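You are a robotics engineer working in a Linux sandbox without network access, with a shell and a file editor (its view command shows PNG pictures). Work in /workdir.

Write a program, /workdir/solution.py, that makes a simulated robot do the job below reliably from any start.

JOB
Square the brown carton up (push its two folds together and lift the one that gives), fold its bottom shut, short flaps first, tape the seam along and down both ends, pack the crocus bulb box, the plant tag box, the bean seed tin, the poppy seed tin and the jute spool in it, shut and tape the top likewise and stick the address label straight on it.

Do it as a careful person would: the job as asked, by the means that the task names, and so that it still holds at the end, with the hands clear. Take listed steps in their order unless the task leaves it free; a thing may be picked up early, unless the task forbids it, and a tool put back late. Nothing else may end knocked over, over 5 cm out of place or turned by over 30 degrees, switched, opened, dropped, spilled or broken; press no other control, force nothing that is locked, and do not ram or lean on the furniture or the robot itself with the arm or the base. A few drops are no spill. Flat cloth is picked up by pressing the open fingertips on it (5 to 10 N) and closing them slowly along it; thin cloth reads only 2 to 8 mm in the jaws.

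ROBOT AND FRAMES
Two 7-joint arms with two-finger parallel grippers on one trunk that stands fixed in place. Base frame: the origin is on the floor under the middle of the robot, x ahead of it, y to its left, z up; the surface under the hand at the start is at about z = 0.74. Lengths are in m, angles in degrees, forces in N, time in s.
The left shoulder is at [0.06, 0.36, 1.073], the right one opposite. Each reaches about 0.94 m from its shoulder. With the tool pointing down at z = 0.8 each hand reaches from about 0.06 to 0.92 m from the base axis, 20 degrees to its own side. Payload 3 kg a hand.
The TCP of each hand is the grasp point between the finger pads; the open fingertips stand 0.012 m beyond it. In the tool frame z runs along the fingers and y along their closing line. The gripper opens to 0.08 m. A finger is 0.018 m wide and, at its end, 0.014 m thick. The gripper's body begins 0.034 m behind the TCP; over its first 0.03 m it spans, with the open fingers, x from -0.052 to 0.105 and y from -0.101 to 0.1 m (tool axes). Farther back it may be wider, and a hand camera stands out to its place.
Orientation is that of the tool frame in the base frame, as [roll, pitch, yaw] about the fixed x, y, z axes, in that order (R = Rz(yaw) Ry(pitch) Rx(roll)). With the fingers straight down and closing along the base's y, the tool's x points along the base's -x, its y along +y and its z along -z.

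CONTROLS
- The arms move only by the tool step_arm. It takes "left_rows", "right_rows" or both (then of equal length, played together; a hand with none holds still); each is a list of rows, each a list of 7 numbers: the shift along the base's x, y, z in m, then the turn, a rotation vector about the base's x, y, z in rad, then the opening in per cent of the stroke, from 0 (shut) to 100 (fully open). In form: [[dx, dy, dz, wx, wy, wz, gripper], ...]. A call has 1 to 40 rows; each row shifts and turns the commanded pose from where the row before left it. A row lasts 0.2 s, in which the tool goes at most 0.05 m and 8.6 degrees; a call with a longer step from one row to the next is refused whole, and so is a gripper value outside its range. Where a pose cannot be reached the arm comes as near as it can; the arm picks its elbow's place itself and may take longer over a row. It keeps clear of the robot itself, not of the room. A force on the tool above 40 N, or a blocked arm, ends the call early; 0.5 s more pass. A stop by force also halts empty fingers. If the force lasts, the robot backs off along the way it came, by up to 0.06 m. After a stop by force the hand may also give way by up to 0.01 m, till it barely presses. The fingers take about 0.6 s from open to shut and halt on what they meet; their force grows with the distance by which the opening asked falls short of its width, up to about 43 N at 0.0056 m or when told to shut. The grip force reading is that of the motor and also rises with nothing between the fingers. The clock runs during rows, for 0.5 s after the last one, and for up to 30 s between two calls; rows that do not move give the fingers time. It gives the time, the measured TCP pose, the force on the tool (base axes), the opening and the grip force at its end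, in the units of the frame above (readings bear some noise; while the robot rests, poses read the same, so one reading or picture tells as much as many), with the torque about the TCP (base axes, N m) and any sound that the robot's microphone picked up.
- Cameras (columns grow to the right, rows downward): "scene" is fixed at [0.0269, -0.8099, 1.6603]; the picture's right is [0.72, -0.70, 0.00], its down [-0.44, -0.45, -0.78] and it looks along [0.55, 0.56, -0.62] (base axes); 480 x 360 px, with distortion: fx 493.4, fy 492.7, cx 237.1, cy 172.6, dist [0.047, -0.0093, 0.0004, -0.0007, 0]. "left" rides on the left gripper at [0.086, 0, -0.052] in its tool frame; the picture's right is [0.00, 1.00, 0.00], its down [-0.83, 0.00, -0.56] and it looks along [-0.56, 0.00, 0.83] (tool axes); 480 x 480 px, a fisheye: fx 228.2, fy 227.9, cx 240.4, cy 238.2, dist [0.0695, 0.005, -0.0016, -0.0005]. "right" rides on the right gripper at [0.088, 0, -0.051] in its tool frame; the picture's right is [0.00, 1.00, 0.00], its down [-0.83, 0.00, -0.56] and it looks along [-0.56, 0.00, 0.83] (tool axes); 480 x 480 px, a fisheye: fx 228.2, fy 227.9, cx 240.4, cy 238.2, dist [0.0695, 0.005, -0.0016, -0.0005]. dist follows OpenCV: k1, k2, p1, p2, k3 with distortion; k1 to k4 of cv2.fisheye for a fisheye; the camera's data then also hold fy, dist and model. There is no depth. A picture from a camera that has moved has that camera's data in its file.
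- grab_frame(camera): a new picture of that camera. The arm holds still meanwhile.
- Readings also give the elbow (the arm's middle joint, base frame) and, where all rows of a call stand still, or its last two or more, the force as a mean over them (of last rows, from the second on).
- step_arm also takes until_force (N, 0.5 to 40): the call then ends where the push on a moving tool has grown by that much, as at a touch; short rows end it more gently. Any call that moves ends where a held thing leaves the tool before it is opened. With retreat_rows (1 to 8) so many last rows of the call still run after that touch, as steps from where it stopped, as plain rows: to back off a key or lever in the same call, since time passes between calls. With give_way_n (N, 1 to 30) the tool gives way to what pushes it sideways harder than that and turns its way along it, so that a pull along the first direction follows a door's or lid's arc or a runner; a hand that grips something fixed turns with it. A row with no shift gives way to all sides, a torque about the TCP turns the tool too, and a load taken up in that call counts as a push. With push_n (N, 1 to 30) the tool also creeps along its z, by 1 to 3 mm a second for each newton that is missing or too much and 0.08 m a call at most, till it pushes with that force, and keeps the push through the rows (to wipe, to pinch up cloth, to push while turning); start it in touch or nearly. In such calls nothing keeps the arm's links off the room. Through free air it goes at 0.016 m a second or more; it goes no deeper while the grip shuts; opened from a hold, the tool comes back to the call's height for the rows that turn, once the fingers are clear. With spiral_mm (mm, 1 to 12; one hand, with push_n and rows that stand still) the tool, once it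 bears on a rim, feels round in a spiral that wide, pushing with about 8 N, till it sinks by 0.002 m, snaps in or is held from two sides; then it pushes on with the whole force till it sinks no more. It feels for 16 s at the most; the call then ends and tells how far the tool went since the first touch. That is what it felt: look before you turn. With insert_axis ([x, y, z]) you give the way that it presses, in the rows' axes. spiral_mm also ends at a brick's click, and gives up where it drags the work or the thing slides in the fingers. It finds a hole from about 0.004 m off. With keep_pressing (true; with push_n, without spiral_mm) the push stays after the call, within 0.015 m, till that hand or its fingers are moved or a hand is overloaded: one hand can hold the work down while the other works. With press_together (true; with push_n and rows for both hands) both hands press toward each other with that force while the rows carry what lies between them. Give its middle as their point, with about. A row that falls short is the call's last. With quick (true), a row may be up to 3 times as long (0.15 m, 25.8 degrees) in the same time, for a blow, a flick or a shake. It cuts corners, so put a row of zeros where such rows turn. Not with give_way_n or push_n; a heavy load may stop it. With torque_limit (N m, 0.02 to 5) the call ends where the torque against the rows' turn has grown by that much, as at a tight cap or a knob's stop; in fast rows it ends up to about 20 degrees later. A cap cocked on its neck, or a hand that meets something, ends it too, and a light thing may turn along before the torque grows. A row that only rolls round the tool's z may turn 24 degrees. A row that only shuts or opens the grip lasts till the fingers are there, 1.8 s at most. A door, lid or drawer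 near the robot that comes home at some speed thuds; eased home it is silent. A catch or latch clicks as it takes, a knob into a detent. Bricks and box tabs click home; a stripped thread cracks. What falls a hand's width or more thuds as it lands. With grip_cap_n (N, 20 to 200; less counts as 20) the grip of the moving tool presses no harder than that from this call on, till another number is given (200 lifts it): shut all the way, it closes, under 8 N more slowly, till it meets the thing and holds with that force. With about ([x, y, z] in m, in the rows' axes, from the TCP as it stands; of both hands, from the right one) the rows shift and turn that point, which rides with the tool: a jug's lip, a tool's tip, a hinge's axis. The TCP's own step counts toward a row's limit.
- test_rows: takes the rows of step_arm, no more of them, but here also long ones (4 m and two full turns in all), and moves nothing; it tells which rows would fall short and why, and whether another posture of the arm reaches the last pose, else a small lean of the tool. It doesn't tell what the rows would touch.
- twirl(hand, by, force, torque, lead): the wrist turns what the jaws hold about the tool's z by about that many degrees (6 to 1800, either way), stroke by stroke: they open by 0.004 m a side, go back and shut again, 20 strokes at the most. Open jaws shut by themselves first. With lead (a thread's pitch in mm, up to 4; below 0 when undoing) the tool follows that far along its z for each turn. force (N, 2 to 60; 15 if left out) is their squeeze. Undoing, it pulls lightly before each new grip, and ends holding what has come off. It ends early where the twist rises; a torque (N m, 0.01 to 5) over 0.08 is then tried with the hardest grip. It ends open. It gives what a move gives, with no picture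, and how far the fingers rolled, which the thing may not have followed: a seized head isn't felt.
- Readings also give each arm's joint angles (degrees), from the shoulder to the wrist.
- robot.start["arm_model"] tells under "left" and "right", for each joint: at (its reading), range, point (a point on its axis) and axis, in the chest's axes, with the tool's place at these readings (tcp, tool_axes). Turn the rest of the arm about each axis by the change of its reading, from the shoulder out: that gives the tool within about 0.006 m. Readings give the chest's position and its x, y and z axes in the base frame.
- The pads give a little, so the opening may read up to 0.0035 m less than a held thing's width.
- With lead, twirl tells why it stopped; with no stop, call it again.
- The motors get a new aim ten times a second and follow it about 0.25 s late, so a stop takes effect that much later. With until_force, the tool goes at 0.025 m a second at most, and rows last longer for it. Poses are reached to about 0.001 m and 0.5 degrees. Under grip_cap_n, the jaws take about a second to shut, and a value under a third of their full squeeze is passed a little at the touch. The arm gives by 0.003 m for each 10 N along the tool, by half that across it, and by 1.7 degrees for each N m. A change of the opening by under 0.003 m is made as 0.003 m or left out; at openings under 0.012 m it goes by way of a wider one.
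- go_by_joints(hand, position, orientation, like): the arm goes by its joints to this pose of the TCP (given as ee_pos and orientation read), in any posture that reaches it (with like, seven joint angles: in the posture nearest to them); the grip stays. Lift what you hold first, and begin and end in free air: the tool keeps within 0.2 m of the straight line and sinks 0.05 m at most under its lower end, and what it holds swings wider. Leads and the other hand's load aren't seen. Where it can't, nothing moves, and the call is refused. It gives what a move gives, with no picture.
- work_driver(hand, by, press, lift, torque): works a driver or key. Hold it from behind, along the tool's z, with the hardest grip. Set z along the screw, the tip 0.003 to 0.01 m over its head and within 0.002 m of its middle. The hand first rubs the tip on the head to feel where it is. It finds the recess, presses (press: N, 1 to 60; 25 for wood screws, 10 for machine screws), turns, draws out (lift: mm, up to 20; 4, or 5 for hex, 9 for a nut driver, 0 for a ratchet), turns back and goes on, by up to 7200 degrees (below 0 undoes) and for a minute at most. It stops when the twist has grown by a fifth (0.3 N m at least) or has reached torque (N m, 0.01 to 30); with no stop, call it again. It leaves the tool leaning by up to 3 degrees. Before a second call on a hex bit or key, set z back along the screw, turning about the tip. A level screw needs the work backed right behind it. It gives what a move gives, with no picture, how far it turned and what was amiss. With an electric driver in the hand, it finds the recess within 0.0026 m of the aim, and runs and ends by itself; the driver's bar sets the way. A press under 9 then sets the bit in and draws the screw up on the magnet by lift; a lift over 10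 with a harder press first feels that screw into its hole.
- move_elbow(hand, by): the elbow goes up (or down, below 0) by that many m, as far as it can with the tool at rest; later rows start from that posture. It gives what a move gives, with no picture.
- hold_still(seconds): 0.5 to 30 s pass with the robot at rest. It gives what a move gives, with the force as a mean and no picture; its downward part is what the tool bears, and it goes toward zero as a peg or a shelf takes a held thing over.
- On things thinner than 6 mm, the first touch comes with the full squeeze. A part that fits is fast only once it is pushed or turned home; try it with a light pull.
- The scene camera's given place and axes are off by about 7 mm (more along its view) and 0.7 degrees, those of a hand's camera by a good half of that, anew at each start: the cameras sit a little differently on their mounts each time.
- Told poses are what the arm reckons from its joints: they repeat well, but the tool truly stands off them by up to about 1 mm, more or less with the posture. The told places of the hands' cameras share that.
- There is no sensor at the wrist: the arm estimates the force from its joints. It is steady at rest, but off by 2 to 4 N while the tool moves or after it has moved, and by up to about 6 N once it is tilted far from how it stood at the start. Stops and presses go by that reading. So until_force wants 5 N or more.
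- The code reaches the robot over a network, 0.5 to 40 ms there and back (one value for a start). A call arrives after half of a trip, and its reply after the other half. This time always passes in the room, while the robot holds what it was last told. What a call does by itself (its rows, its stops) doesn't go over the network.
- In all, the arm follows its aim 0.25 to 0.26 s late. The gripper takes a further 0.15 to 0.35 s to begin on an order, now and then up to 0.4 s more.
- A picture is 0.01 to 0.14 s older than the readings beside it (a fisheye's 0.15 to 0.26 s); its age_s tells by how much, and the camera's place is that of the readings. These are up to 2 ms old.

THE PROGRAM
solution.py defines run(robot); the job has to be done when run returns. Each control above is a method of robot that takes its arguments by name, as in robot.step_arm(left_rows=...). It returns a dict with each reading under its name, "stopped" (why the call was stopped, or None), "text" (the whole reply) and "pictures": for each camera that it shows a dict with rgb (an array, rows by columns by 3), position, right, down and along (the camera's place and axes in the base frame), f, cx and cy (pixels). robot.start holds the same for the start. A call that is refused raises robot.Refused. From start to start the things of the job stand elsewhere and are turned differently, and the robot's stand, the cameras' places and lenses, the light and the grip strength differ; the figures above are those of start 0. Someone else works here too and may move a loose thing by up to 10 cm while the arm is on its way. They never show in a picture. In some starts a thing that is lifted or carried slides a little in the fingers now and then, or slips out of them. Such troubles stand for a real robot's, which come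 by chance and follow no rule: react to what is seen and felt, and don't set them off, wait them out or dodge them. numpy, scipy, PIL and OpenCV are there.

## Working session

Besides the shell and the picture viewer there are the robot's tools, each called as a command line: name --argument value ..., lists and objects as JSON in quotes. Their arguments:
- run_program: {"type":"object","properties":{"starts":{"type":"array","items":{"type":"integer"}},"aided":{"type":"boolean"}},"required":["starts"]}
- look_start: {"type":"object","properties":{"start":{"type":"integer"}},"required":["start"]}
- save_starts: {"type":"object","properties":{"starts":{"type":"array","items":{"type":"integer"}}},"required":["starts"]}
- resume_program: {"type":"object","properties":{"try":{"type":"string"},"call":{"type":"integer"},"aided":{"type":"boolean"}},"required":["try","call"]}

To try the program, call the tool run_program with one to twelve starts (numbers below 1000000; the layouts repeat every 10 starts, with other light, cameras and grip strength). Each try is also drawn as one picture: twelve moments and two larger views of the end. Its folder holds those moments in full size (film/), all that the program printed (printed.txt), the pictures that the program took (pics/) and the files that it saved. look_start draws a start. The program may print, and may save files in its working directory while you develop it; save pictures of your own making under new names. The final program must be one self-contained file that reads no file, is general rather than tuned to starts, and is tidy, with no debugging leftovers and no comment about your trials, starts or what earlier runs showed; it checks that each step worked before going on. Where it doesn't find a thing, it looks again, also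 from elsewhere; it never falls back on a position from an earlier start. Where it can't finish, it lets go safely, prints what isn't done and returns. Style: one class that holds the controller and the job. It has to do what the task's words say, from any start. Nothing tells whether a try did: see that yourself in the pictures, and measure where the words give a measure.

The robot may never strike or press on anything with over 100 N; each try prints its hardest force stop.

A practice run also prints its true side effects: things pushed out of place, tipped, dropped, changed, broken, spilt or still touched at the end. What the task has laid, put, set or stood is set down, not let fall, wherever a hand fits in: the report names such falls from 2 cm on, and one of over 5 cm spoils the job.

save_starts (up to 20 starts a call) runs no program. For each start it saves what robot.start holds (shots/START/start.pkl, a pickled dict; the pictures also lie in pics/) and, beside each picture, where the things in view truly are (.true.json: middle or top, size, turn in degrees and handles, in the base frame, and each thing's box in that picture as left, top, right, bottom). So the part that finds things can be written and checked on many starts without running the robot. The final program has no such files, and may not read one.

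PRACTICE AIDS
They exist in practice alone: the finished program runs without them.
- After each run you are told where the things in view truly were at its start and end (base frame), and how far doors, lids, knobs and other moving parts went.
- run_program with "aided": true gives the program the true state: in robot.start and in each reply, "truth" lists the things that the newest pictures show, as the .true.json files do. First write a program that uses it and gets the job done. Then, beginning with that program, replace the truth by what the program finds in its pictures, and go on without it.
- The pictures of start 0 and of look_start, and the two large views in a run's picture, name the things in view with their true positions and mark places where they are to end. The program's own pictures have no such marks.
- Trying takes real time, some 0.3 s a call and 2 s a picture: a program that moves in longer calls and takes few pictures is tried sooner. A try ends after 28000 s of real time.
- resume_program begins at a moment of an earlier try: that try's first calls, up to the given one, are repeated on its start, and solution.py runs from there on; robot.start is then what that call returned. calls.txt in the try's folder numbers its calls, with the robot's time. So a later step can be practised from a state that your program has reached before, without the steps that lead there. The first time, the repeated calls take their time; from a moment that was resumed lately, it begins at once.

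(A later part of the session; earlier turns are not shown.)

```bash
cd /workdir; sed -n 1,450p src/e_job.py
```

```text
    # ---------------------------------------------------------------- choosing places

    def surroundings(self, but=None):
        parts = feeder_parts(self.label) + ([] if but == "tape gun" else gun_parts(self.gun))
        for name, good in self.goods.items():
            if name != but:
                parts += good_parts(good)
        return parts

    def clearest(self, places, points_at):
        """Of these places, in order of liking, the one where the points stay clearest of things."""
        reliefs = [relief(self.surroundings(), margin) for margin in (0.004, 0.012, 0.024)]
        return min(places, key=lambda place: [hits(points_at(place)) for hits in reliefs])

    @staticmethod
    def footprint(thing, low, high):
        return (axes(thing)[0] + UP * 0.002
                + filled((*low, 0), (*high, 0)) @ about(UP, thing.yaw).T)

    def choose_place(self):
        """Where the carton is worked on: on the table, clear of things, in reach of both arms."""
        x = max(0.64, self.table_edge + 0.10)
        y = -0.14 + 1.3 * (x - 0.64)
        places = [SimpleNamespace(x=x, y=y + aside, yaw=TAPING_YAW)
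                  for aside in (0, 0.02, -0.02, 0.04, 0.06, -0.04, 0.08)]
        self.place = self.clearest(places, lambda place: self.footprint(place, (-0.14, -0.09),
                                                                        (0.14, 0.09)))

    # ---------------------------------------------------------------- squaring up

    def slide_blank(self):
        """Slides the flat carton, under both hands, to where its folds are free to take."""
        blank = self.carton
        nearer = np.clip(0.65 - blank.x, -0.09, 0)

        def pressing(at, height=0.004):
            foot, along, ahead = axes(at)
            return {hand: tips_at(foot - along * side * 0.13 + ahead * nearer + UP * height,
                                  pointing(-UP, -along * side), 100) for hand, side in SIDE.items()}

        def room(at):
            poses = [pose for angle in (2, 46, 55) for pose in self.on_folds(at, angle, -0.008).values()]
            return np.vstack([self.footprint(at, (-0.185, -0.125), (0.185, 0.125)),
                              *map(hand_points, poses)])

        x = max(0.645, self.table_edge + 0.12)
        places = [altered(blank, x=x + ahead, y=-0.17 + aside, yaw=-85.0)
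                  for ahead in (0, 0.03) for aside in sorted(np.arange(-9, 10) / 100, key=abs)]
        if abs(blank.x - x) < 0.04 and abs(blank.y + 0.17) < 0.09 and abs(blank.yaw + 85) < 9:
            places.insert(0, blank)
        goal = self.clearest(places, room)
        if goal is blank:
            return
        self.hop(pressing(blank, 0.04), 0.25)
        self.move(pressing(blank), speed=0.008)
        self.move(*(pressing(blend(blank, goal, share)) for share in steps(0, 1, 0.2)),
                  speed=0.012, turning=3)
        self.move(pressing(goal, 0.03), speed=0.01)
        self.see_carton(goal)

    @staticmethod
    def on_folds(tube, angle, squeeze):
        """Both hands at the folds of a lying tube that they have sheared to that angle. They lean
        back as the walls rise, and the left one climbs to keep its camera off the table."""
        foot, along, _ = axes(tube)
        right_fold = foot + along * (LONG + WIDE * cosd(tube.shear)) / 2
        left_fold = right_fold - along * (LONG + WIDE * cosd(angle))

        turn = leaning(-along, np.interp(angle, (35, 55, 70, 100), (0, 24, 28, 52)), -along)
        height = np.interp(angle, (35, 55, 66, 78, 100), (0.002, 0.010, 0.013, 0.028, 0.053))
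        push = squeeze - CARD * sind(angle) + max(0, height - 0.004) * cosd(angle) / sind(angle)
        left = (left_fold + along * push + UP * height - turn @ (-HALF_FINGER, 0, TIP), turn, 70)

        turn = leaning(along, np.interp(angle, (28, 62), (0, 25)), along)
        contact = (right_fold + along * (CARD * sind(angle) - squeeze)
                   + UP * (0.005 + WIDE * sind(angle - 2)))
        depth = min(0.012, 0.0012 + 0.055 * sind(angle))
        return {LEFT: left, RIGHT: (contact - turn @ (-HALF_FINGER, 0, TIP - depth), turn, 70)}

    def open_tube(self):
        """Pushes the folds together, lifts the right one, and bends the creases past square."""
        if self.carton.shear < 10:
            self.slide_blank()
        tube = self.carton
        first = max(2.0, tube.shear)

        def at(angle):
            return self.on_folds(tube, angle, np.interp(angle, (8, 25, 55), (0.0148, 0.006, 0.002)))

        ready = self.on_folds(tube, first, -0.008)
        self.hop(shifted(ready, UP * 0.08), 0.25)
        self.approach(ready)
        self.move(at(first), speed=0.005)
        if first < 10 and (self.force(RIGHT) - self.force(LEFT)) @ axes(tube)[1] < 16:
            raise RuntimeError("the carton's folds are not between the hands")
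        self.move(at(first), *map(at, steps(first, max(first, 15), 2)), speed=0.005)
        self.move(*map(at, steps(max(first, 15), 100, 4)), speed=0.012, turning=4)
        self.wait(5)
        self.move(*(self.on_folds(tube, angle, -0.001) for angle in steps(100, 50, 5)),
                  self.on_folds(tube, 50, -0.012), speed=0.014, turning=5)
        foot, along, _ = axes(tube)
        x, y, _ = foot + along * (0.036 + WIDE * (cosd(tube.shear) - cosd(56)) / 2)
        self.see_carton(altered(tube, x=x, y=y, shear=56.0))

    def stand_up(self):
        """Pinches the upper bottom flap and tips the tube onto its top end."""
        tube = self.carton
        foot, along, ahead = axes(tube)
        depth = WIDE * sind(tube.shear) + 2 * CARD
        pivot = foot + ahead * HALF_TUBE
        pinch = foot - ahead * (HALF_TUBE - 0.012) + UP * (depth - CARD / 2)
        fingers = (ahead * cosd(25) - along * sind(25)) * cosd(6) - UP * sind(6)
        turn = pointing(fingers, np.cross(UP, fingers))
        goal = self.clearest([altered(tube, stance=UPRIGHT, x=self.place.x, y=self.place.y - aside)
                              for aside in (0.02, 0.04, 0.06)],
                             lambda at: self.footprint(at, (-0.17, -0.08), (0.17, 0.08)))
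        back = axes(goal)[0] - ahead * depth / 2 - pivot

        def tipped(angle, lift=0.003):
            return {RIGHT: (pivot + back * sind(angle) + about(-along, angle) @ (pinch - pivot)
                            + UP * lift, about(-along, angle * 87 / 90) @ turn, 0)}

        taking = {RIGHT: (pinch, turn, 60)}
        self.travel({**self.parked(LEFT), RIGHT: (np.array([0.48, -0.36, 1.05]), DOWN, 60)},
                    shifted(taking, UP * 0.12 - fingers * 0.07), shifted(taking, -fingers * 0.05))
        self.approach(taking)
        self.take("bottom flap", 0.0015, 0.006, RIGHT)
        self.move(*map(tipped, steps(0, 90, 4)), tipped(90, -0.001), speed=0.02, turning=4.1)
        self.grip(35, RIGHT)
        self.move(shifted(self.here(RIGHT), UP * 0.05), speed=0.02)
        self.see_carton(goal)

    @staticmethod
    def pinch_pose(carton, name, camera, offset, lean, opening):
        """A hand on the edge of a flap, off its middle and leaning toward the camera's side."""
        hinge, out = flap_hinge(carton, name)
        along, _ = flap_axes(out, getattr(carton, name))
        return (hinge + camera * offset + along * (FLAP - 0.012),
                pointing(-along * cosd(lean) - camera * sind(lean), camera), opening)

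    def on_long_flaps(self, carton, lift=0.0, opening=0):
        """Each hand on one long flap, at opposite ends so that the hands pass each other."""
        along = axes(carton)[1]
        lean = np.interp(0.16 - WIDE * cosd(carton.shear), (0.04, 0.13), (33, 0))
        return shifted({hand: self.pinch_pose(carton, hand, -along * side, 0.08, lean, opening)
                        for hand, side in SIDE.items()}, UP * lift)

    def guide(self, *phases):
        """Pinches both long flaps, and takes the carton through these phases. Each gives what is
        to change, and for how many seconds that is held."""
        carton = self.carton
        taking = self.on_long_flaps(carton, 0, 45)
        self.hop(drawn_back(taking, 0.045), carton_top(carton)[2] - TABLE + 0.15)
        self.approach(taking)
        self.take("long flap", 0.0015, 0.006, LEFT, RIGHT)
        for changes, seconds in phases:
            goal = altered(carton, **changes)
            lift = 0.0 if "left" in changes else 0.003
            count = max(abs(getattr(goal, key) - getattr(carton, key)) for key in changes) / 5
            self.move(*(self.on_long_flaps(blend(carton, goal, share), lift)
                        for share in [0, *steps(0, 1, 1 / max(count, 1))]), speed=0.013, turning=5)
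            if seconds:
                self.wait(seconds)
            carton = goal
        self.move(self.on_long_flaps(carton), speed=0.005)
        self.grip(40, LEFT, RIGHT)
        self.move(drawn_back(self.aim, 0.045), speed=0.02)
        self.see_carton(carton)

    def square_tube(self):
        """Shears the walls until they stay square, turns the tube into its place, and bends the
        long flaps outward so that the short ones can be reached."""
        self.guide(({"left": 0.0, "right": 0.0}, 0), ({"shear": 134.0}, 25), ({"shear": 90.0}, 0),
                   ({**vars(self.place), "yaw": FOLDING_YAW}, 0),
                   ({"left": -62.0, "right": -62.0}, 5), ({"left": -34.0, "right": -34.0}, 0))

    def raise_long_flaps(self):
        """Brings the long flaps upright: pushed from so low, they would lift the carton."""
        self.guide(({"left": 9.0, "right": 9.0}, 10), ({"left": 0.0, "right": 0.0}, 0),
                   (vars(self.place), 0))

    # ---------------------------------------------------------------- folding

    @staticmethod
    def push_pose(carton, name, angle, radius, lean, opening, gap=0.0, face=1):
        """A hand whose fingertips push a flap on its outer face, or on its inner one (-1)."""
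        hinge, out = flap_hinge(carton, name)
        along, normal = flap_axes(out, angle)
        point = hinge + along * radius + face * normal * (CARD / 2 + gap)
        return tips_on(point, face * normal, leaning(out, lean, out), opening)

    def fold_short_flaps(self):
        """Folds both short flaps in at once, and holds them far past shut so that they stay down."""
        carton = self.carton
        first = min(carton.near, carton.far)

        def at(angle, gap=0.0):
            radius = np.interp(angle, (50, 125, 155), (0.058, 0.040, 0.034))
            lean = np.interp(angle, (0, 70, 125), (0, 14, 4))
            return {hand: self.push_pose(carton, name, angle, radius, lean, 0, gap)
                    for hand, name in ((LEFT, "near"), (RIGHT, "far"))}

        self.travel(self.raised(at(first, 0.018), carton_top(carton)[2] - TABLE + 0.16))
        self.move(at(first, 0.018), speed=0.025)
        self.move(*map(at, [first, *steps(first, 120, 8)]), speed=0.01)
        self.move(*map(at, steps(120, 158, 5)), speed=0.004, until_force=24)
        self.wait(15)
        self.move(*map(at, steps(150, 80, 10)), speed=0.01)
        self.see_carton(altered(carton, near=88.0, far=88.0, left=-40.0, right=-40.0))

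    def fold_long_flaps(self):
        """Folds both long flaps over the short ones, and holds them shut until they lean in."""
        carton = self.carton
        first = min(carton.left, carton.right)

        def at(angle, gap=0.0):
            return {hand: self.push_pose(carton, hand, angle, 0.058, 35, 80, gap) for hand in SIDE}

        self.hop(at(first, 0.02), carton_top(carton)[2] - TABLE + 0.12)
        self.move(*map(at, [first, *steps(first, 30, 8)]), speed=0.009)
        self.move(*map(at, steps(30, 90, 8)), at(90, -0.003), speed=0.009)
        self.wait(12)
        self.move(*map(at, steps(90, 45, 8)), speed=0.01)
        self.see_carton(altered(carton, left=53.0, right=53.0, near=89.0, far=89.0))

    # ---------------------------------------------------------------- taping

    @staticmethod
    def on_gun(gun, ahead, opening, spin=0, pitch=0.0, slope=0.0):
        """The right hand on the handle, pitched toward the gun's nose, about which the gun is raised
        to that slope."""
        foot, along, left = axes(gun)
        place = foot + along * GUN_NOSE + (GUN_NOSE - ahead) * (UP * sind(slope) - along * cosd(slope))
        turn = about(left, -pitch) @ about(UP, gun.yaw + spin) @ DOWN
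        return {RIGHT: (place + UP * GUN_GRIP_HEIGHT, turn, opening)}

    def reach_for_gun(self, ahead, spin=0, pitch=0.0):
        """Brings the open fingers down round the handle, looking at it twice on the way."""
        self.hop(self.raised(self.on_gun(self.gun, 0, 100, spin), 0.2), 0.25)
        flipped = self.gun.flipped
        self.see_gun(self.gun)
        self.travel(shifted(self.on_gun(self.gun, 0, 100, spin), UP * 0.06))
        near = fitted(self.look(RIGHT), "gun", gun_colours, [self.gun], 0.012)
        if near.match < 0.3 or apart(near, self.gun) > 0.01 or near.flipped != flipped:
            raise RuntimeError("the tape gun is no longer where it was")
        taking = self.on_gun(self.gun, ahead, 70, spin, pitch)
        self.travel(shifted(taking, UP * 0.04))
        self.approach(taking)

    def take_gun(self):
        """Takes the handle with one finger up against the roll, which keeps the gun from twisting."""
        self.reach_for_gun(GUN_SEAT - 0.008)
        self.gun_home = self.gun_home or self.gun
        self.grip(34, RIGHT)
        self.move(self.on_gun(self.gun, GUN_SEAT + 0.003, 34), speed=0.003)
        self.take("tape gun's handle", 0.018, 0.027, RIGHT)
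        self.loads.update(self.on_gun(self.gun_home, GUN_SEAT, 0))

    def see_gun(self, guess):
        self.gun = self.see_near("tape gun", RIGHT, lambda views: find_gun(views, guess))

    def gun_astray(self):
        gun, home = self.gun, self.gun_home
        return home and (gun.flipped or apart(gun, home) > 0.025 or abs(wrap(gun.yaw - home.yaw)) > 15)

    def gun_spin(self):
        return 0 if abs(wrap(self.gun.yaw - 70)) < 125 else 180

    def free_for(self, pose, parts):
        """Whether the right hand gets to that pose at the gun, clear of those parts and all else."""
        hits = relief(self.surroundings(but="tape gun") + carton_parts(self.carton) + parts, 0.004)
        return (all(in_reach(RIGHT, pose[0] + UP * lift, pose[1]) for lift in (0, 0.2))
                and not hits(hand_points(pose)) and not hits(forearm_points(RIGHT, pose)))

    def gun_hemmed_in(self):
        grips = [(0.0, 0.0)] + [(GUN_BUTT, 22.0)] * self.gun.flipped
        return not all(self.free_for(self.on_gun(self.gun, ahead, 70, self.gun_spin(), pitch)[RIGHT], [])
                       for ahead, pitch in grips)

    def any_gun_grip(self):
        """The most upright way of getting the fingers round the gun's handle."""
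        for lean, heading, ahead, spin in itertools.product(
                (0, 12, 24, 36), range(0, 360, 45), (-0.025, -0.06, -0.095), (0, 180)):
            place, turn, _ = self.on_gun(self.gun, ahead, 0, spin)[RIGHT]
            pose = (place, about(about(UP, heading) @ AHEAD, lean) @ turn, 65)
            if self.free_for(pose, gun_parts(self.gun)[1:]):
                return {RIGHT: pose}
        raise RuntimeError("no hand can get at the tape gun")

    def drag_gun(self):
        """Draws a gun that has fallen too far off, or too near something, toward its place."""
        taking = self.any_gun_grip()
        looking = self.raised(shifted(taking, opening=100), 0.2)
        self.hop({**self.parked(LEFT, taking[RIGHT]), **looking}, 0.25)
        self.see_gun(self.gun)
        taking = self.any_gun_grip()
        self.travel(shifted(taking, UP * 0.05))
        self.approach(taking)
        self.take("tape gun's handle", 0.018, 0.036, RIGHT, force=20)
        share = min(1, 0.1 / apart(self.gun, self.gun_home))
        goal = altered(blend(self.gun, self.gun_home, share), yaw=self.gun.yaw)
        self.move(shifted(self.here(RIGHT), axes(goal)[0] - axes(self.gun)[0] + UP * 0.002), speed=0.008)
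        self.grip(65, RIGHT)
        self.move(self.raised(self.here(RIGHT), 0.08), speed=0.015)
        self.travel(self.raised(shifted(self.here(RIGHT), opening=100), 0.22))
        self.see_gun(goal)

    def headroom(self, first, last):
        """The height at which the gun, however it is turned, is clear of all between two places."""
        way = np.linspace(axes(first)[0], axes(last)[0], 8)
        corners = np.vstack(self.surroundings(but="tape gun") + carton_parts(self.carton))
        near = np.linalg.norm((corners[:, None] - way)[..., :2], axis=2).min(1) < GUN_NOSE + 0.04
        return np.max(corners[near, 2] - TABLE, initial=0.02) + 0.075

    def tidy_gun(self):
        """Lays a gun that has fallen back in its place. One that lies the wrong way up is lifted by
        its butt till it hangs, and swung down the other way."""
        spin = self.gun_spin()
        last = (spin + 180 * self.gun.flipped) % 360
        home = altered(self.gun_home, yaw=min(self.gun_home.yaw, 15.0)) if last else self.gun_home
        self.travel(self.parked(LEFT, self.on_gun(self.gun, 0, 0)[RIGHT]))
        if self.gun.flipped:
            self.reach_for_gun(GUN_BUTT, spin, 22)
            self.take("tape gun's handle", 0.018, 0.027, RIGHT, force=20)
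            self.move(*(self.on_gun(self.gun, GUN_BUTT, 0, spin, 22, slope)
                        for slope in steps(0, 70, 7)), speed=0.015)
            self.hop(shifted(self.on_gun(home, GUN_BUTT, 0, last, 50, 77), UP * 0.02), 0.42, 0.025)
            self.move(*(self.on_gun(home, GUN_BUTT, 0, last, slope * 0.65, slope)
                        for slope in steps(77, 7, 7)), speed=0.012)
            self.move(self.on_gun(home, GUN_BUTT, 0, last), speed=0.004, until_force=14)
            self.grip(45, RIGHT)
            self.hop(self.raised(self.on_gun(home, 0, 100, last), 0.24), 0.1)
        else:
            self.reach_for_gun(GUN_SEAT - 0.008, spin)
            self.take("tape gun's handle", 0.018, 0.027, RIGHT)
            self.loads.update(self.on_gun(home, GUN_SEAT - 0.008, 0, last))
            self.put_down(RIGHT, self.loads[RIGHT], self.headroom(self.gun, home))
        self.see_gun(home)

    def hold_aside(self, carton, ahead):
        """The left hand presses on the left rim of the shut carton, out of the seam's way."""
        _, along, left = axes(carton)
        holding = {LEFT: tips_on(carton_top(carton) + left * 0.06 + along * ahead - UP * 0.009,
                                 UP, leaning(left, 23, left), 90)}
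        self.travel(shifted(holding, left * 0.06 + UP * 0.07), shifted(holding, UP * 0.03))
        self.move(holding, speed=0.007)

    def let_go_aside(self, carton):
        self.move(shifted(self.here(LEFT), UP * 0.03), speed=0.008)
        self.travel(shifted(self.here(LEFT), axes(carton)[2] * 0.1 + UP * 0.06), self.parked(LEFT))

    def on_roller(self, ahead, height, slope, droop=0.0, aside=0.0):
        """The right hand with the gun's roller so far ahead of and over the middle of the seam."""
        _, along, left = axes(self.carton)
        turn = pointing(left, UP * sind(slope) - along * cosd(slope))
        roller = carton_top(self.carton) + along * ahead + left * aside + UP * height
        return {RIGHT: (roller - turn @ ROLLER, turn @ about(ACROSS, -droop), 0)}

    def bring_gun(self):
        """Brings the gun over the far end, and tells how far it has drooped in the fingers."""
        self.take_gun()
        gripped = gun_in_hand(*self.look(RIGHT), *self.measured(RIGHT))
        self.move(shifted(self.here(RIGHT), UP * 0.04), speed=0.012)
        self.travel(self.raised(self.here(RIGHT), 0.22), self.on_roller(0.12, 0.1, 70, aside=-0.15),
                    self.on_roller(END + 0.035, 0.05, 95), speed=0.03)
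        droop, depth = gun_in_hand(*self.look(RIGHT), *self.measured(RIGHT)) - gripped
        if abs(droop) > 15 or abs(depth) > 0.007:
            raise RuntimeError("the tape gun has slid in the fingers")
        return droop

    def run_gun(self, droop):
        """Rolls the tape up the far end, along the seam and down the near end, and cuts it."""
        _, along, left = axes(self.carton)
        leg = 0.048 if self.carton.taped else 0.052

        def roller(ahead, height, slope):
            return self.on_roller(ahead, height, slope, droop)

        def press(ahead, height, slope, farther=0.0, higher=0.0):
            """Steps the roller on till it bears firmly, or begins to pry the fingers apart."""
            for _ in range(16):
                self.move(roller(ahead, height, slope), speed=0.004)
                push = (free - self.force(RIGHT)) @ unit(along * farther + UP * higher)
                if push > 7 or self.width(RIGHT) > unpried + 0.00045:
                    return ahead if farther else height
                ahead, height = ahead + farther, height + higher
            raise RuntimeError("the tape gun's roller doesn't bear on the carton")

        self.move(roller(END + 0.034, -leg, 92), speed=0.02)
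        free = self.force(RIGHT)
        self.move(roller(END + 0.024, -leg, 92), speed=0.004)
        free, unpried = (free + self.force(RIGHT)) / 2, self.width(RIGHT)
        wall = press(END + 0.006, -leg, 92, farther=-0.003)
        self.move(roller(wall, -0.002, 92), speed=0.005)
        self.move(*(roller(END - 0.004 + 0.007 * cosd(angle), 0.009 * sind(angle), 92 - angle / 4)
                    for angle in (30, 60, 90)), speed=0.004)

        unpried = self.width(RIGHT)
        top = press(END - 0.008, 0.008, 70, higher=-0.0012)
        self.move(roller(0.04, top, 70), speed=0.008)
        self.move(shifted(self.here(LEFT), UP * 0.04), speed=0.008)
        self.move(shifted(self.here(LEFT), left * 0.15 + UP * 0.02))
        self.hold_aside(self.carton, 0.0)
        for ahead, goal, slope in ((0.04, -0.03, 63), (-0.03, 0.004 - END, 56)):
            top = press(ahead, top, slope + 7, higher=-0.0012)
            self.move(roller(goal, top - 0.0005, slope), speed=0.008)
        self.move(*(roller(-END - 0.018 * sind(angle), (top + 0.006) * cosd(angle) - 0.006,
                           56 - angle * 44 / 90) for angle in steps(0, 90, 15)), speed=0.012)

        wall, unpried = -END - 0.011, self.width(RIGHT)
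        for height, goal in ((-0.006, -0.028), (-0.028, 0.002 - leg)):
            wall = press(wall, height, 12, farther=0.0012)
            self.move(roller(wall, goal, 12), speed=0.004)
        self.move(*(roller(wall - 0.008, -0.044, slope) for slope in steps(12, 52, 6)),
                  speed=0.01, turning=3.1)
        for ahead in steps(wall - 0.008, wall + 0.014, 0.002):
            if self.heard("snap") or (free - self.force(RIGHT)) @ along > 11:
                break
            self.move(roller(ahead, -0.044, 52), speed=0.004)
        self.move(roller(-END - 0.04, -0.044, 52), speed=0.008)
        self.move(roller(-END - 0.04, 0.08, 70), speed=0.02)

    def tape_seam(self):
        """Holds the long flaps shut with the left hand, and tapes them with the right."""
        carton = self.carton
        along = axes(carton)[1]
        opening = np.interp(min(carton.left, carton.right), (37, 53), (100, 55))
        holding = {LEFT: tips_on(carton_top(carton) - along * 0.085 - UP * 0.009, UP,
                                 leaning(-along, 20, -along), opening)}
        self.travel(shifted(holding, UP * 0.09))
        self.move(holding, speed=0.007)
        self.run_gun(self.bring_gun())
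        self.carton = altered(carton, **dict.fromkeys(FLAPS, 90.0))
        self.let_go_aside(carton)
        self.move(self.raised(self.here(RIGHT), 0.36), speed=0.02)
        self.put_down(RIGHT, self.loads[RIGHT])
        self.see_gun(self.gun_home)
        self.see_carton(self.carton, doubted=True)

    def check_seam(self):
        if self.see_tape():
            self.seams += 1
        else:
            self.see_carton(self.carton)
            self.tape_seam()

    # ---------------------------------------------------------------- turning over

    def quarter_turn(self, first, last, opening, squeeze):
        """Takes the carton between the fingertips and tips it away from the robot by a quarter
```

```bash
cd /workdir; sed -n 451,900p src/e_job.py
```

```text
        turn. First and last tell where it is held: ahead of its place, and over the table."""
        carton, goal = self.carton, altered(self.carton, **vars(self.place))

        def holding(share, gap, lift=0.0):
            foot, along, left = axes(blend(carton, goal, share))
            angle = 90 * share
            point = (foot + along * (first[0] + share * (last[0] - first[0]))
                     + UP * (first[1] * cosd(angle) + last[1] * sind(angle) + lift))
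            camera = about(left, angle - 90) @ UP
            return {hand: tips_at(point + left * side * (WIDE / 2 + CARD + gap),
                                  pointing(-left * side, camera), opening)
                    for hand, side in SIDE.items()}

        self.travel(holding(0, 0.07, 0.14), holding(0, 0.03))
        self.move(holding(0, -squeeze), speed=0.006)
        self.move(*(holding(share, -squeeze, 0.008) for share in [0, *steps(0, 1, 1 / 18)]),
                  speed=0.014, turning=5.1)
        self.move(holding(1, -squeeze), speed=0.004)
        self.move(holding(1, 0.03), speed=0.008)
        self.travel(holding(1, 0.07, 0.14))
        return goal

    def tip_on_end(self):
        goal = self.quarter_turn((0.0, 0.15), (0.03, END), 25, 0.006)
        open_top = dict.fromkeys(FLAPS, 0.0)
        self.see_carton(altered(goal, stance=ON_END, taped=True, shear=90.0, **open_top))

    def tip_upright(self):
        goal = self.quarter_turn((-0.085, 0.155), (0.155 - END, 0.085 + (WALL + CARD) / 2),
                                 60, 0.010)
        self.see_carton(altered(goal, stance=UPRIGHT))

    # ---------------------------------------------------------------- packing

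    def spread_long_flaps(self):
        """Bends the long top flaps right down, so that they stay out of the hand's way."""
        carton = self.carton
        first = max(carton.left, carton.right)

        def at(angle, gap=0.0):
            return {hand: self.push_pose(carton, hand, angle, 0.058, 20, 70, gap, face=-1)
                    for hand in SIDE}

        self.hop(shifted(at(first, 0.009), UP * 0.04), 0.26)
        self.move(at(first, 0.009), speed=0.01)
        self.move(*map(at, [*steps(first, -138, 10), *steps(-138, -50, 12)]), speed=0.012)
        self.see_carton(altered(carton, left=-71.0, right=-71.0))

    def shift_carton(self, goal):
        """Moves the open carton over the table by its two short flaps."""
        carton = self.carton

        def holding(at, lift=0.0, opening=0):
            left = axes(at)[2]
            return shifted({hand: self.pinch_pose(at, name, left * SIDE[hand], 0.055, 0, opening)
                            for hand, name in ((LEFT, "near"), (RIGHT, "far"))}, UP * lift)

        self.hop(holding(carton, 0.05, 35), 0.26)
        self.approach(holding(carton, 0, 35))
        self.take("short flap", 0.0015, 0.006, LEFT, RIGHT)
        self.move(*(holding(blend(carton, goal, share), 0.003) for share in [0, *steps(0, 1, 0.25)]),
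                  holding(goal), speed=0.012, turning=3)
        self.grip(35, LEFT, RIGHT)
        self.move(holding(goal, 0.05, 35), speed=0.02)
        self.see_carton(goal)

    @staticmethod
    def grasps(good, awkward, dearest):
        """Ways to take a good from above, each with its cost, its pose, and the good's corners in
        the frame of the hand that has it. Awkward ones only serve to fetch it nearer: the hand leans
        far, closes askew, or takes the good short of its middle."""
        leans = [(tilt, False) for tilt in (0, 12, -12) + (24, -24, 36, -36, 48, -48) * awkward]
        leans += [(tilt, True) for tilt in (36, -36, 48, -48) * awkward]
        rolls = (0,) + (10, -10, 20, -20) * awkward
        height = good.size[2] - 0.003
        if good.axis == 2:
            ways = [(spin, 0, good.size[1], 0.0055) for spin in range(0, 360, 12)]
        elif good.axis == 0:
            ways = [(good.yaw + half, 0, good.size[1], 0.0) for half in (0, 180)]
            leans, rolls, height = [(-22, False), (-14, False)], (0,), good.size[2] / 2 + 0.003
        else:
            ways = [(good.yaw + quarter * 90, askew, good.size[1 - quarter % 2],
                     good.size[quarter % 2] / 2 - 0.018 - abs(askew) * 0.0003)
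                    for quarter in range(4) for askew in (0, 14, -14) + (28, -28, 42, -42) * awkward]
        corners = good_parts(good)[0]
        for (spin, askew, width, spare), (tilt, short), roll in itertools.product(ways, leans, rolls):
            needed = (width + 2 * HALF_FINGER * abs(sind(askew))) / cosd(askew) + abs(roll) * 0.0004
            cost = (abs(tilt) / 8 + abs(askew) / 5 + abs(roll) / 4 + 2 * short + 3 * (width > 0.06)
                    + 0.3 * (1 - cosd(spin)))
            if needed < STROKE - 0.008 and cost < dearest:
                square, turn = (about(UP, spin + off) @ DOWN @ about(ACROSS, tilt) @ about(AHEAD, roll)
                                for off in (0, askew))
                back = about(UP, spin) @ AHEAD * np.sign(tilt) * spare * short - 0.006 * turn[:, 2]
                place = axes(good)[0] + back * (1, 1, 0) + UP * (height - abs(tilt) * 0.00006)
                opening = min(100, (needed + 0.024) / STROKE * 100)
                yield cost, (place, turn, opening), (corners - place) @ square

    @staticmethod
    def crossing(hand, good):
        """The cost of reaching over to the other arm's side."""
        return 10 * max(0, -SIDE[hand] * (good.y + 0.05) - 0.05)

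    def free_grasps(self, carton, good, hands, margin, awkward, dearest):
        """The grasps that a hand reaches and that are clear of all else, the easiest first. The hand
        stays in front of the back of the table, where a leaflet stands leaning backward."""
        back = max(0.89, good.x + np.interp(margin, (0, 0.004), (0.08, 0.045)))
        hits = relief(self.surroundings(but=good.name) + carton_parts(carton), margin)
        plans = [SimpleNamespace(good=good, hand=hand, taking=pose, corners=corners, spot=None,
                                 cost=cost + self.crossing(hand, good))
                 for cost, pose, corners in self.grasps(good, awkward, dearest) for hand in hands]
        for plan in sorted(plans, key=lambda plan: plan.cost):
            place, turn, _ = plan.taking
            if all(in_reach(plan.hand, place + UP * lift, turn) for lift in (0, 0.2)):
                points = hand_points(plan.taking)
                if (max(points[:, 0] - 0.3 * (points[:, 2] - TABLE)) < back and not hits(points)
                        and not hits(forearm_points(plan.hand, plan.taking))):
                    yield plan

    def free_spots(self, good, hand):
        """The tins, being low, go to the ends, where the short flaps dip in when they are folded.
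        The boxes are stacked on one side, and the spool goes to the other."""
        if good.name.endswith("tin"):
            return [spot for spot in ("near", "far") if not self.spots[spot]]
        stacks = [spot for spot in SIDE if self.spots[spot]
                  and good.axis is None and self.spots[spot][0].axis is None]
        return stacks or sorted((spot for spot in SIDE if not self.spots[spot]), key=hand.__ne__)

    def delivery(self, carton, hand, spot, corners):
        """The lowest pose in which a hand can hold a good over its spot in the carton."""
        foot, along, left = axes(carton)
        out = {"near": -along, "far": along, "left": left, "right": -left}[spot]
        under = 2 * CARD + sum(good.size[2] for good in self.spots[spot])
        if spot in ("near", "far"):
            turn, room, farthest, lowest = leaning(-out, 10, -out), LONG / 2, 0.059, 0.072
        elif spot == hand:
            turn, room, farthest, lowest = leaning(-out, 14, out), WIDE / 2, 0.036, 0.059
        else:
            turn, room, farthest, lowest = leaning(-out, 3, -out), WIDE / 2, 0.042, 0.068
        points = corners @ turn.T
        return (foot + out * min(farthest, room - 0.008 - max(points @ out))
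                + UP * max(lowest, under + 0.002 - min(points[:, 2])), turn, 0)

    def plan_delivery(self, carton, good, hands, margin, dearest=np.inf):
        """The easiest way to pack a good with the carton standing there, or None."""
        if good.axis == 0:
            return None
        for plan in self.free_grasps(carton, good, hands, margin, False, dearest):
            for spot in self.free_spots(good, plan.hand):
                place, turn, _ = laying = self.delivery(carton, plan.hand, spot, plan.corners)
                if all(in_reach(plan.hand, place + UP * lift, turn) for lift in (0, 0.17)):
                    return altered(plan, planner=self.plan_delivery, laying=laying, spot=spot)
        return None

    @staticmethod
    def setting_down(good, taking):
        """The good as it will stand, and the hand's pose for that. A tin or spool that lies on
        its side is tipped so far that it settles on its end."""
        place, turn, opening = taking
        if good.axis != 0:
            return good, taking
        foot, tip = axes(good)[0], about(turn[:, 1], 62)
        lowest = ((good_parts(good)[0] - foot) @ tip.T)[:, 2].min()
        middle = tip @ (UP * good.size[2] / 2) * (1, 1, 0)
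        return (altered(good, size=GOODS[good.name], axis=2),
                (foot + tip @ (place - foot) - middle - UP * lowest, tip @ turn, opening))

    def plan_fetching(self, carton, good, hands, margin, dearest=np.inf):
        """A way to set a good down beside the carton's lane, where it is easy to pack from."""
        others = self.surroundings(but=good.name) + carton_parts(carton)
        hits, crowds = relief(others, 0.012), relief(others, 0.035)
        rests = [altered(good, x=x, y=y, yaw=good.yaw + spin) for spin in (0, 30, -30, 60, -60)
                 for x in np.arange(self.table_edge + 0.06, 0.78, 0.03)
                 for y in np.arange(-0.59, 0.32, 0.03) if abs(y - self.place.y) > LANE + 0.07]
        rests = [rest for rest in rests if not crowds(good_parts(rest)[0])]
        for plan in itertools.islice(self.free_grasps(carton, good, hands, margin, True, dearest), 8):
            standing, (place, turn, opening) = self.setting_down(good, plan.taking)
            for rest in sorted(rests, key=lambda rest: np.hypot(rest.x - good.x, rest.y - good.y)
                               + self.crossing(plan.hand, rest) + abs(rest.yaw - good.yaw) / 1000):
                spin = about(UP, rest.yaw - good.yaw)
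                laying = (axes(rest)[0] + spin @ (place - axes(good)[0]), spin @ turn, opening)
                if (all(in_reach(plan.hand, laying[0] + UP * lift, laying[1]) for lift in (0, 0.2))
                        and not hits(hand_points(laying))
                        and not hits(forearm_points(plan.hand, laying))):
                    stood = altered(standing, x=rest.x, y=rest.y, yaw=rest.yaw)
                    if self.plan_delivery(self.open_carton(), stood, SIDE, 0.016, 2):
                        return altered(plan, planner=self.plan_fetching, laying=laying, rest=stood)
                    rests.remove(rest)
        return None

    def plan_dragging(self, carton, good, hands, margin):
        """A way to draw a good that is too far off to be taken nearer, by the fingertips on its top."""
        foot = axes(good)[0]
        backs = {hand: (shoulder - foot) * (1, 1, 0) for hand, shoulder in SHOULDER.items()}
        if good.axis == 0 or min(map(np.linalg.norm, backs.values())) < 0.84:
            return None
        hits = relief(self.surroundings(but=good.name) + carton_parts(carton), margin)
        for way, hand, lean in itertools.product((0.06, 0.035), hands, (36, 45)):
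            back = unit(backs[hand])
            taking, laying = (tips_on(foot + back * (by - 0.009) + UP * (good.size[2] + height), UP,
                                      leaning(back, lean, -back), 0)
                              for by, height in ((0, 0.004), (way, -0.003)))
            rest = altered(good, x=good.x + back[0] * way, y=good.y + back[1] * way)
            swept = np.vstack([good_parts(rest)[0], hand_points(taking), hand_points(laying),
                               forearm_points(hand, laying)])
            if in_reach(hand, *taking[:2]) and not hits(swept):
                return SimpleNamespace(planner=self.plan_dragging, good=good, hand=hand,
                                       taking=taking, laying=laying, spot=None, rest=rest)
        return None

    def plan_clearing(self):
        """A way to set aside a good that the carton would stand on or in front of, or None."""
        ways = ((self.plan_fetching, 0.012), (self.plan_fetching, 0.004), (self.plan_dragging, 0.008))
        plans = (planner(self.carton, good, SIDE, margin) for planner, margin in ways
                 for good in self.goods.values() if abs(good.y - self.place.y) < LANE)
        return next(filter(None, plans), None)

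    def open_carton(self):
        """The carton as it stands when packing begins."""
        return SimpleNamespace(**vars(self.place), shear=90.0, stance=UPRIGHT, taped=True,
                               near=0.0, far=0.0, left=-65.0, right=-65.0)

    def plan_packing(self):
        """Where the carton has to stand for the next move of a good, and that move."""
        carton, home = self.carton, self.open_carton()
        hits = relief(self.surroundings(), 0.008)
        stands = [altered(carton, x=home.x, y=home.y + aside, yaw=home.yaw)
                  for aside in (0, 0.04, -0.05, 0.09, -0.1, 0.14, -0.15, 0.2, 0.25)]
        stands = [carton] + [stand for stand in stands if not any(
            hits(self.footprint(blend(carton, stand, share), (-0.115, -0.08), (0.115, 0.08)))
            for share in (0.4, 0.7, 1))]
        for margin, good in itertools.product((0.012, 0.004, 0), self.goods.values()):
            awkward = not self.plan_delivery(home, good, SIDE, 0.012)
            planners = [self.plan_delivery] + [self.plan_fetching] * awkward
            for dearest, stand, planner in itertools.product((7, 30), stands, planners):
                if plan := planner(stand, good, SIDE, margin, dearest):
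                    return stand, plan
        for good, stand in itertools.product(self.goods.values(), stands):
            if plan := self.plan_dragging(stand, good, SIDE, 0.008):
                return stand, plan
        raise RuntimeError("no hand can get at the " + " or the ".join(self.goods))

    def move_good(self, plan):
        """Takes a close look at a good, plans its move anew, and carries it out."""
        hand, name = plan.hand, plan.good.name
        other = LEFT if hand == RIGHT else RIGHT
        self.hop({**self.parked(other, plan.taking, plan.laying),
                  **self.raised({hand: (*plan.taking[:2], 100)}, 0.245)}, 0.245)
        self.goods[name] = self.see_near(
            name, hand, lambda views: find_good(views, name, self.carton, self.gun, plan.good))
        plan = (plan.planner(self.carton, self.goods[name], [hand], 0.008)
                or plan.planner(self.carton, self.goods[name], [hand], 0.0))
        if not plan:
            return
        self.hop(shifted({hand: plan.taking}, UP * 0.05, 100), 0.245)
        good = fitted(self.look(hand), name, good_parts, [plan.good], 0.012)
        if good.match < 0.35 or apart(good, plan.good) > 0.01:
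            return
        shift = axes(good)[0] - axes(plan.good)[0]
        self.move(shifted({hand: plan.taking}, shift + UP * 0.04), speed=0.004)
        self.approach(shifted({hand: plan.taking}, shift))
        if plan.planner == self.plan_dragging:
            self.move(shifted(self.here(hand), -UP * 0.007), speed=0.002)
            self.move(shifted({hand: plan.laying}, shift), speed=0.005)
            self.move(self.raised(self.here(hand), 0.24), speed=0.025)
        else:
            self.take(name, 0.018, 0.078, hand, force=20)
            self.loads[hand] = plan.taking
            self.put_down(hand, plan.laying)
        if plan.spot:
            views = self.see_carton(self.carton)
            outside = find_good(views, name, self.carton, self.gun)
            if outside or not find_packed(views, name, self.carton):
                raise RuntimeError(f"the {name} is not in the carton")
            self.spots[plan.spot].append(self.goods.pop(name))
        else:
            self.goods[name] = plan.rest

    def clear_lane(self):
        self.move_good(self.plan_clearing())

    def pack_one(self):
        stand, plan = self.plan_packing()
        if stand is self.carton:
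            self.move_good(plan)
        else:
            self.shift_carton(stand)

    # ---------------------------------------------------------------- labelling

    def on_label(self, back, lift, pitch, opening):
        foot, along, left = axes(self.label)
        point = foot - along * (LABEL_LONG / 2 - 0.016 + back) + UP * (LABEL_HEIGHT + lift)
        return {RIGHT: tips_at(point, leaning(-along, 90 - pitch, -left), opening)}

    def room_for_label(self):
        """How far the carton has to go to the left for the wrist to come down at the label."""
        poses = [self.on_label(back, 0, 36, 32)[RIGHT] for back in (0, 0.04)]
        points = np.vstack([hand_points(pose) for pose in poses]
                           + [forearm_points(RIGHT, pose) for pose in poses])
        return min(np.arange(0, 0.21, 0.02), key=lambda aside: relief(
            carton_parts(altered(self.carton, y=self.carton.y + aside)), 0.004)(points))

    def push_aside(self):
        """Pushes the shut carton to the left with the open fingers."""
        carton, aside = self.carton, self.room_for_label() + 0.015
        left = axes(carton)[2]
        point = carton_top(carton) - left * (WIDE / 2 + CARD) - UP * 0.03
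        pushing = {RIGHT: tips_on(point, -left, pointing(-UP, -left), 100)}
        self.hop({**self.parked(LEFT, pushing[RIGHT]), **shifted(pushing, -left * 0.015)}, 0.2)
        way = unit(left + ACROSS)
        self.move(shifted(pushing, way * aside), speed=0.01)
        self.move(shifted(pushing, way * (aside - 0.015)), speed=0.01)
        x, y, _ = axes(carton)[0] + way * aside
        self.see_carton(altered(carton, x=x, y=y))

    def take_label(self):
        """Pinches the end of the label that stands out from its feeder, and peels it off."""
        pinching = self.on_label
        self.hop({**self.parked(LEFT), **pinching(0.07, 0.15, 60, 100)}, 0.25)
        self.label = self.see_near("label", RIGHT, lambda views: find_label(views, self.label))
        self.travel(pinching(0.04, 0.04, 42, 32), pinching(0.035, 0, 36, 32), speed=0.02)
        self.move(pinching(0, 0, 36, 32), speed=0.008)
        self.move(pinching(0, 0.007, 36, 14), speed=0.003)
        self.move(pinching(0, 0.013, 36, 0), pinching(0, 0.013, 36, 0), speed=0.003, grip_cap_n=200)
        self.move(pinching(-0.01, 0.06, 36, 0), speed=0.006)
        self.move(pinching(-0.01, 0.14, 40, 0), speed=0.012)

    def stick_label(self):
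        """Lays the label along the seam, far edge first, and pins it while the finger comes free."""
        carton = self.carton
        _, along, left = axes(carton)
        top = carton_top(carton)

        def laying(slope, lift=0.0, back=0.0, opening=0):
            point = (top + along * (LABEL_LONG / 2 - 0.005 - back) + UP * (0.001 + lift)
                     + 0.076 * (UP * sind(slope) - along * cosd(slope)) + 0.022 * unit(UP - along))
            return {RIGHT: tips_at(point, leaning(-along, 45, -left), opening)}

        aside = about(UP, -10) @ left
        pinning = {LEFT: tips_on(top + along * 0.036 + left * 0.015 - UP * 0.006, UP,
                                 leaning(aside, 42, aside), 0)}
        self.take_label()
        self.travel(laying(55, 0.06), speed=0.025)
        self.move(laying(55), speed=0.01)
        self.move(*map(laying, steps(55, 0, 9)), speed=0.007)
        self.travel(shifted(pinning, left * 0.08 + UP * 0.08), shifted(pinning, UP * 0.025))
        self.move(pinning, speed=0.006)
        self.move(laying(0, 0.003, 0, 12))
        self.move(laying(0, 0.003, 0.03, 12), laying(0, 0.04, 0.05, 12), speed=0.004)
        self.let_go_aside(carton)
        self.see_carton(carton)

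    def press_label(self):
        top, along = carton_top(self.carton), axes(self.carton)[1]
        for opening, ahead in itertools.product((8, 55), (0.0, 0.04, -0.04)):
            touching = {RIGHT: tips_at(top + along * ahead, pointing(-UP, -along), opening)}
            self.hop({**self.parked(LEFT), **shifted(touching, UP * 0.008)},
                     top[2] - TABLE + 0.035, speed=0.025)
            self.move(shifted(touching, -UP * 0.004), speed=0.002, until_force=12)
        self.label_pressed = True
        self.see_carton(self.carton)

    # ---------------------------------------------------------------- the job

    def turn_for_folding(self):
        self.shift_carton(altered(self.carton, **{**vars(self.place), "yaw": FOLDING_YAW}))

    def next_step(self):
        """The step that the carton's present state calls for, or None when the job is done."""
        carton = self.carton
        if not carton:
            return self.survey
        if carton.stance == LYING and carton.shear < 10 and self.plan_clearing():
            return self.clear_lane
        if carton.stance == LYING:
            return self.open_tube if carton.shear < 45 else self.stand_up
        if self.gun_astray():
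            hard_to_lift = self.gun_hemmed_in() and apart(self.gun, self.gun_home) > 0.03
            return self.drag_gun if hard_to_lift else self.tidy_gun
        if carton.stance == ON_END:
            return self.tip_upright
        if self.seams == 2:
            if self.label_angle is None:
                return self.push_aside if self.room_for_label() else self.stick_label
            return None if self.label_pressed else self.press_label
        if self.seams == 1 and not carton.taped:
            return self.tip_on_end
        if self.seams == 1 and self.goods:
            return self.spread_long_flaps if max(carton.left, carton.right) > -50 else self.pack_one
        if min(carton.near, carton.far) < 75:
            if abs(carton.yaw - FOLDING_YAW) > 10 or abs(carton.shear - 90) > 6:
                return self.turn_for_folding if self.seams else self.square_tube
            return self.fold_short_flaps
        least = min(carton.left, carton.right)
        if least < 28:
            return self.raise_long_flaps if least < -20 else self.fold_long_flaps
        return self.tape_seam if least < 80 else self.check_seam

    def let_go(self):
        for hand in (RIGHT, LEFT):
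            self.withdraw(hand)

    def recover(self):
        """After a mishap: frees the hands, and finds out how everything stands."""
        self.let_go()
        if self.carton:
            views = self.see_carton(self.carton, doubted=True)
            self.see_things(views + self.look_out(LOOKOUTS[0]), self.carton, self.goods)

    def undone(self):
        tasks = [("folding and taping the bottom", self.seams > 0),
                 *((f"packing the {name}", self.seams > 0 and name not in self.goods) for name in GOODS),
                 ("shutting and taping the top", self.seams > 1),
                 ("sticking the label on straight",
                  self.label_pressed and self.label_angle is not None and abs(self.label_angle) < 8),
                 ("putting the tape gun back", not self.gun_astray())]
        return [task for task, done in tasks if not done]

    def work(self):
        """Takes step after step till the job is done, or till one has been tried too often."""
        tries, mishap = Counter(), None
        while step := self.recover if mishap else self.next_step():
            stage = (step.__name__, self.seams, len(self.goods))
            tries[stage] += 1
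            if tries[stage] > 7:
                break
            try:
                step()
                mishap = None
            except Exception as error:
                mishap = error
                print(f"{step.__name__.replace('_', ' ')}: {mishap}")
        if step:
            with contextlib.suppress(RuntimeError, self.robot.Refused):
                self.let_go()
        if undone := self.undone():
            print("Not done: " + "; ".join(undone))


def run(robot):
    Packer(robot).work()
```

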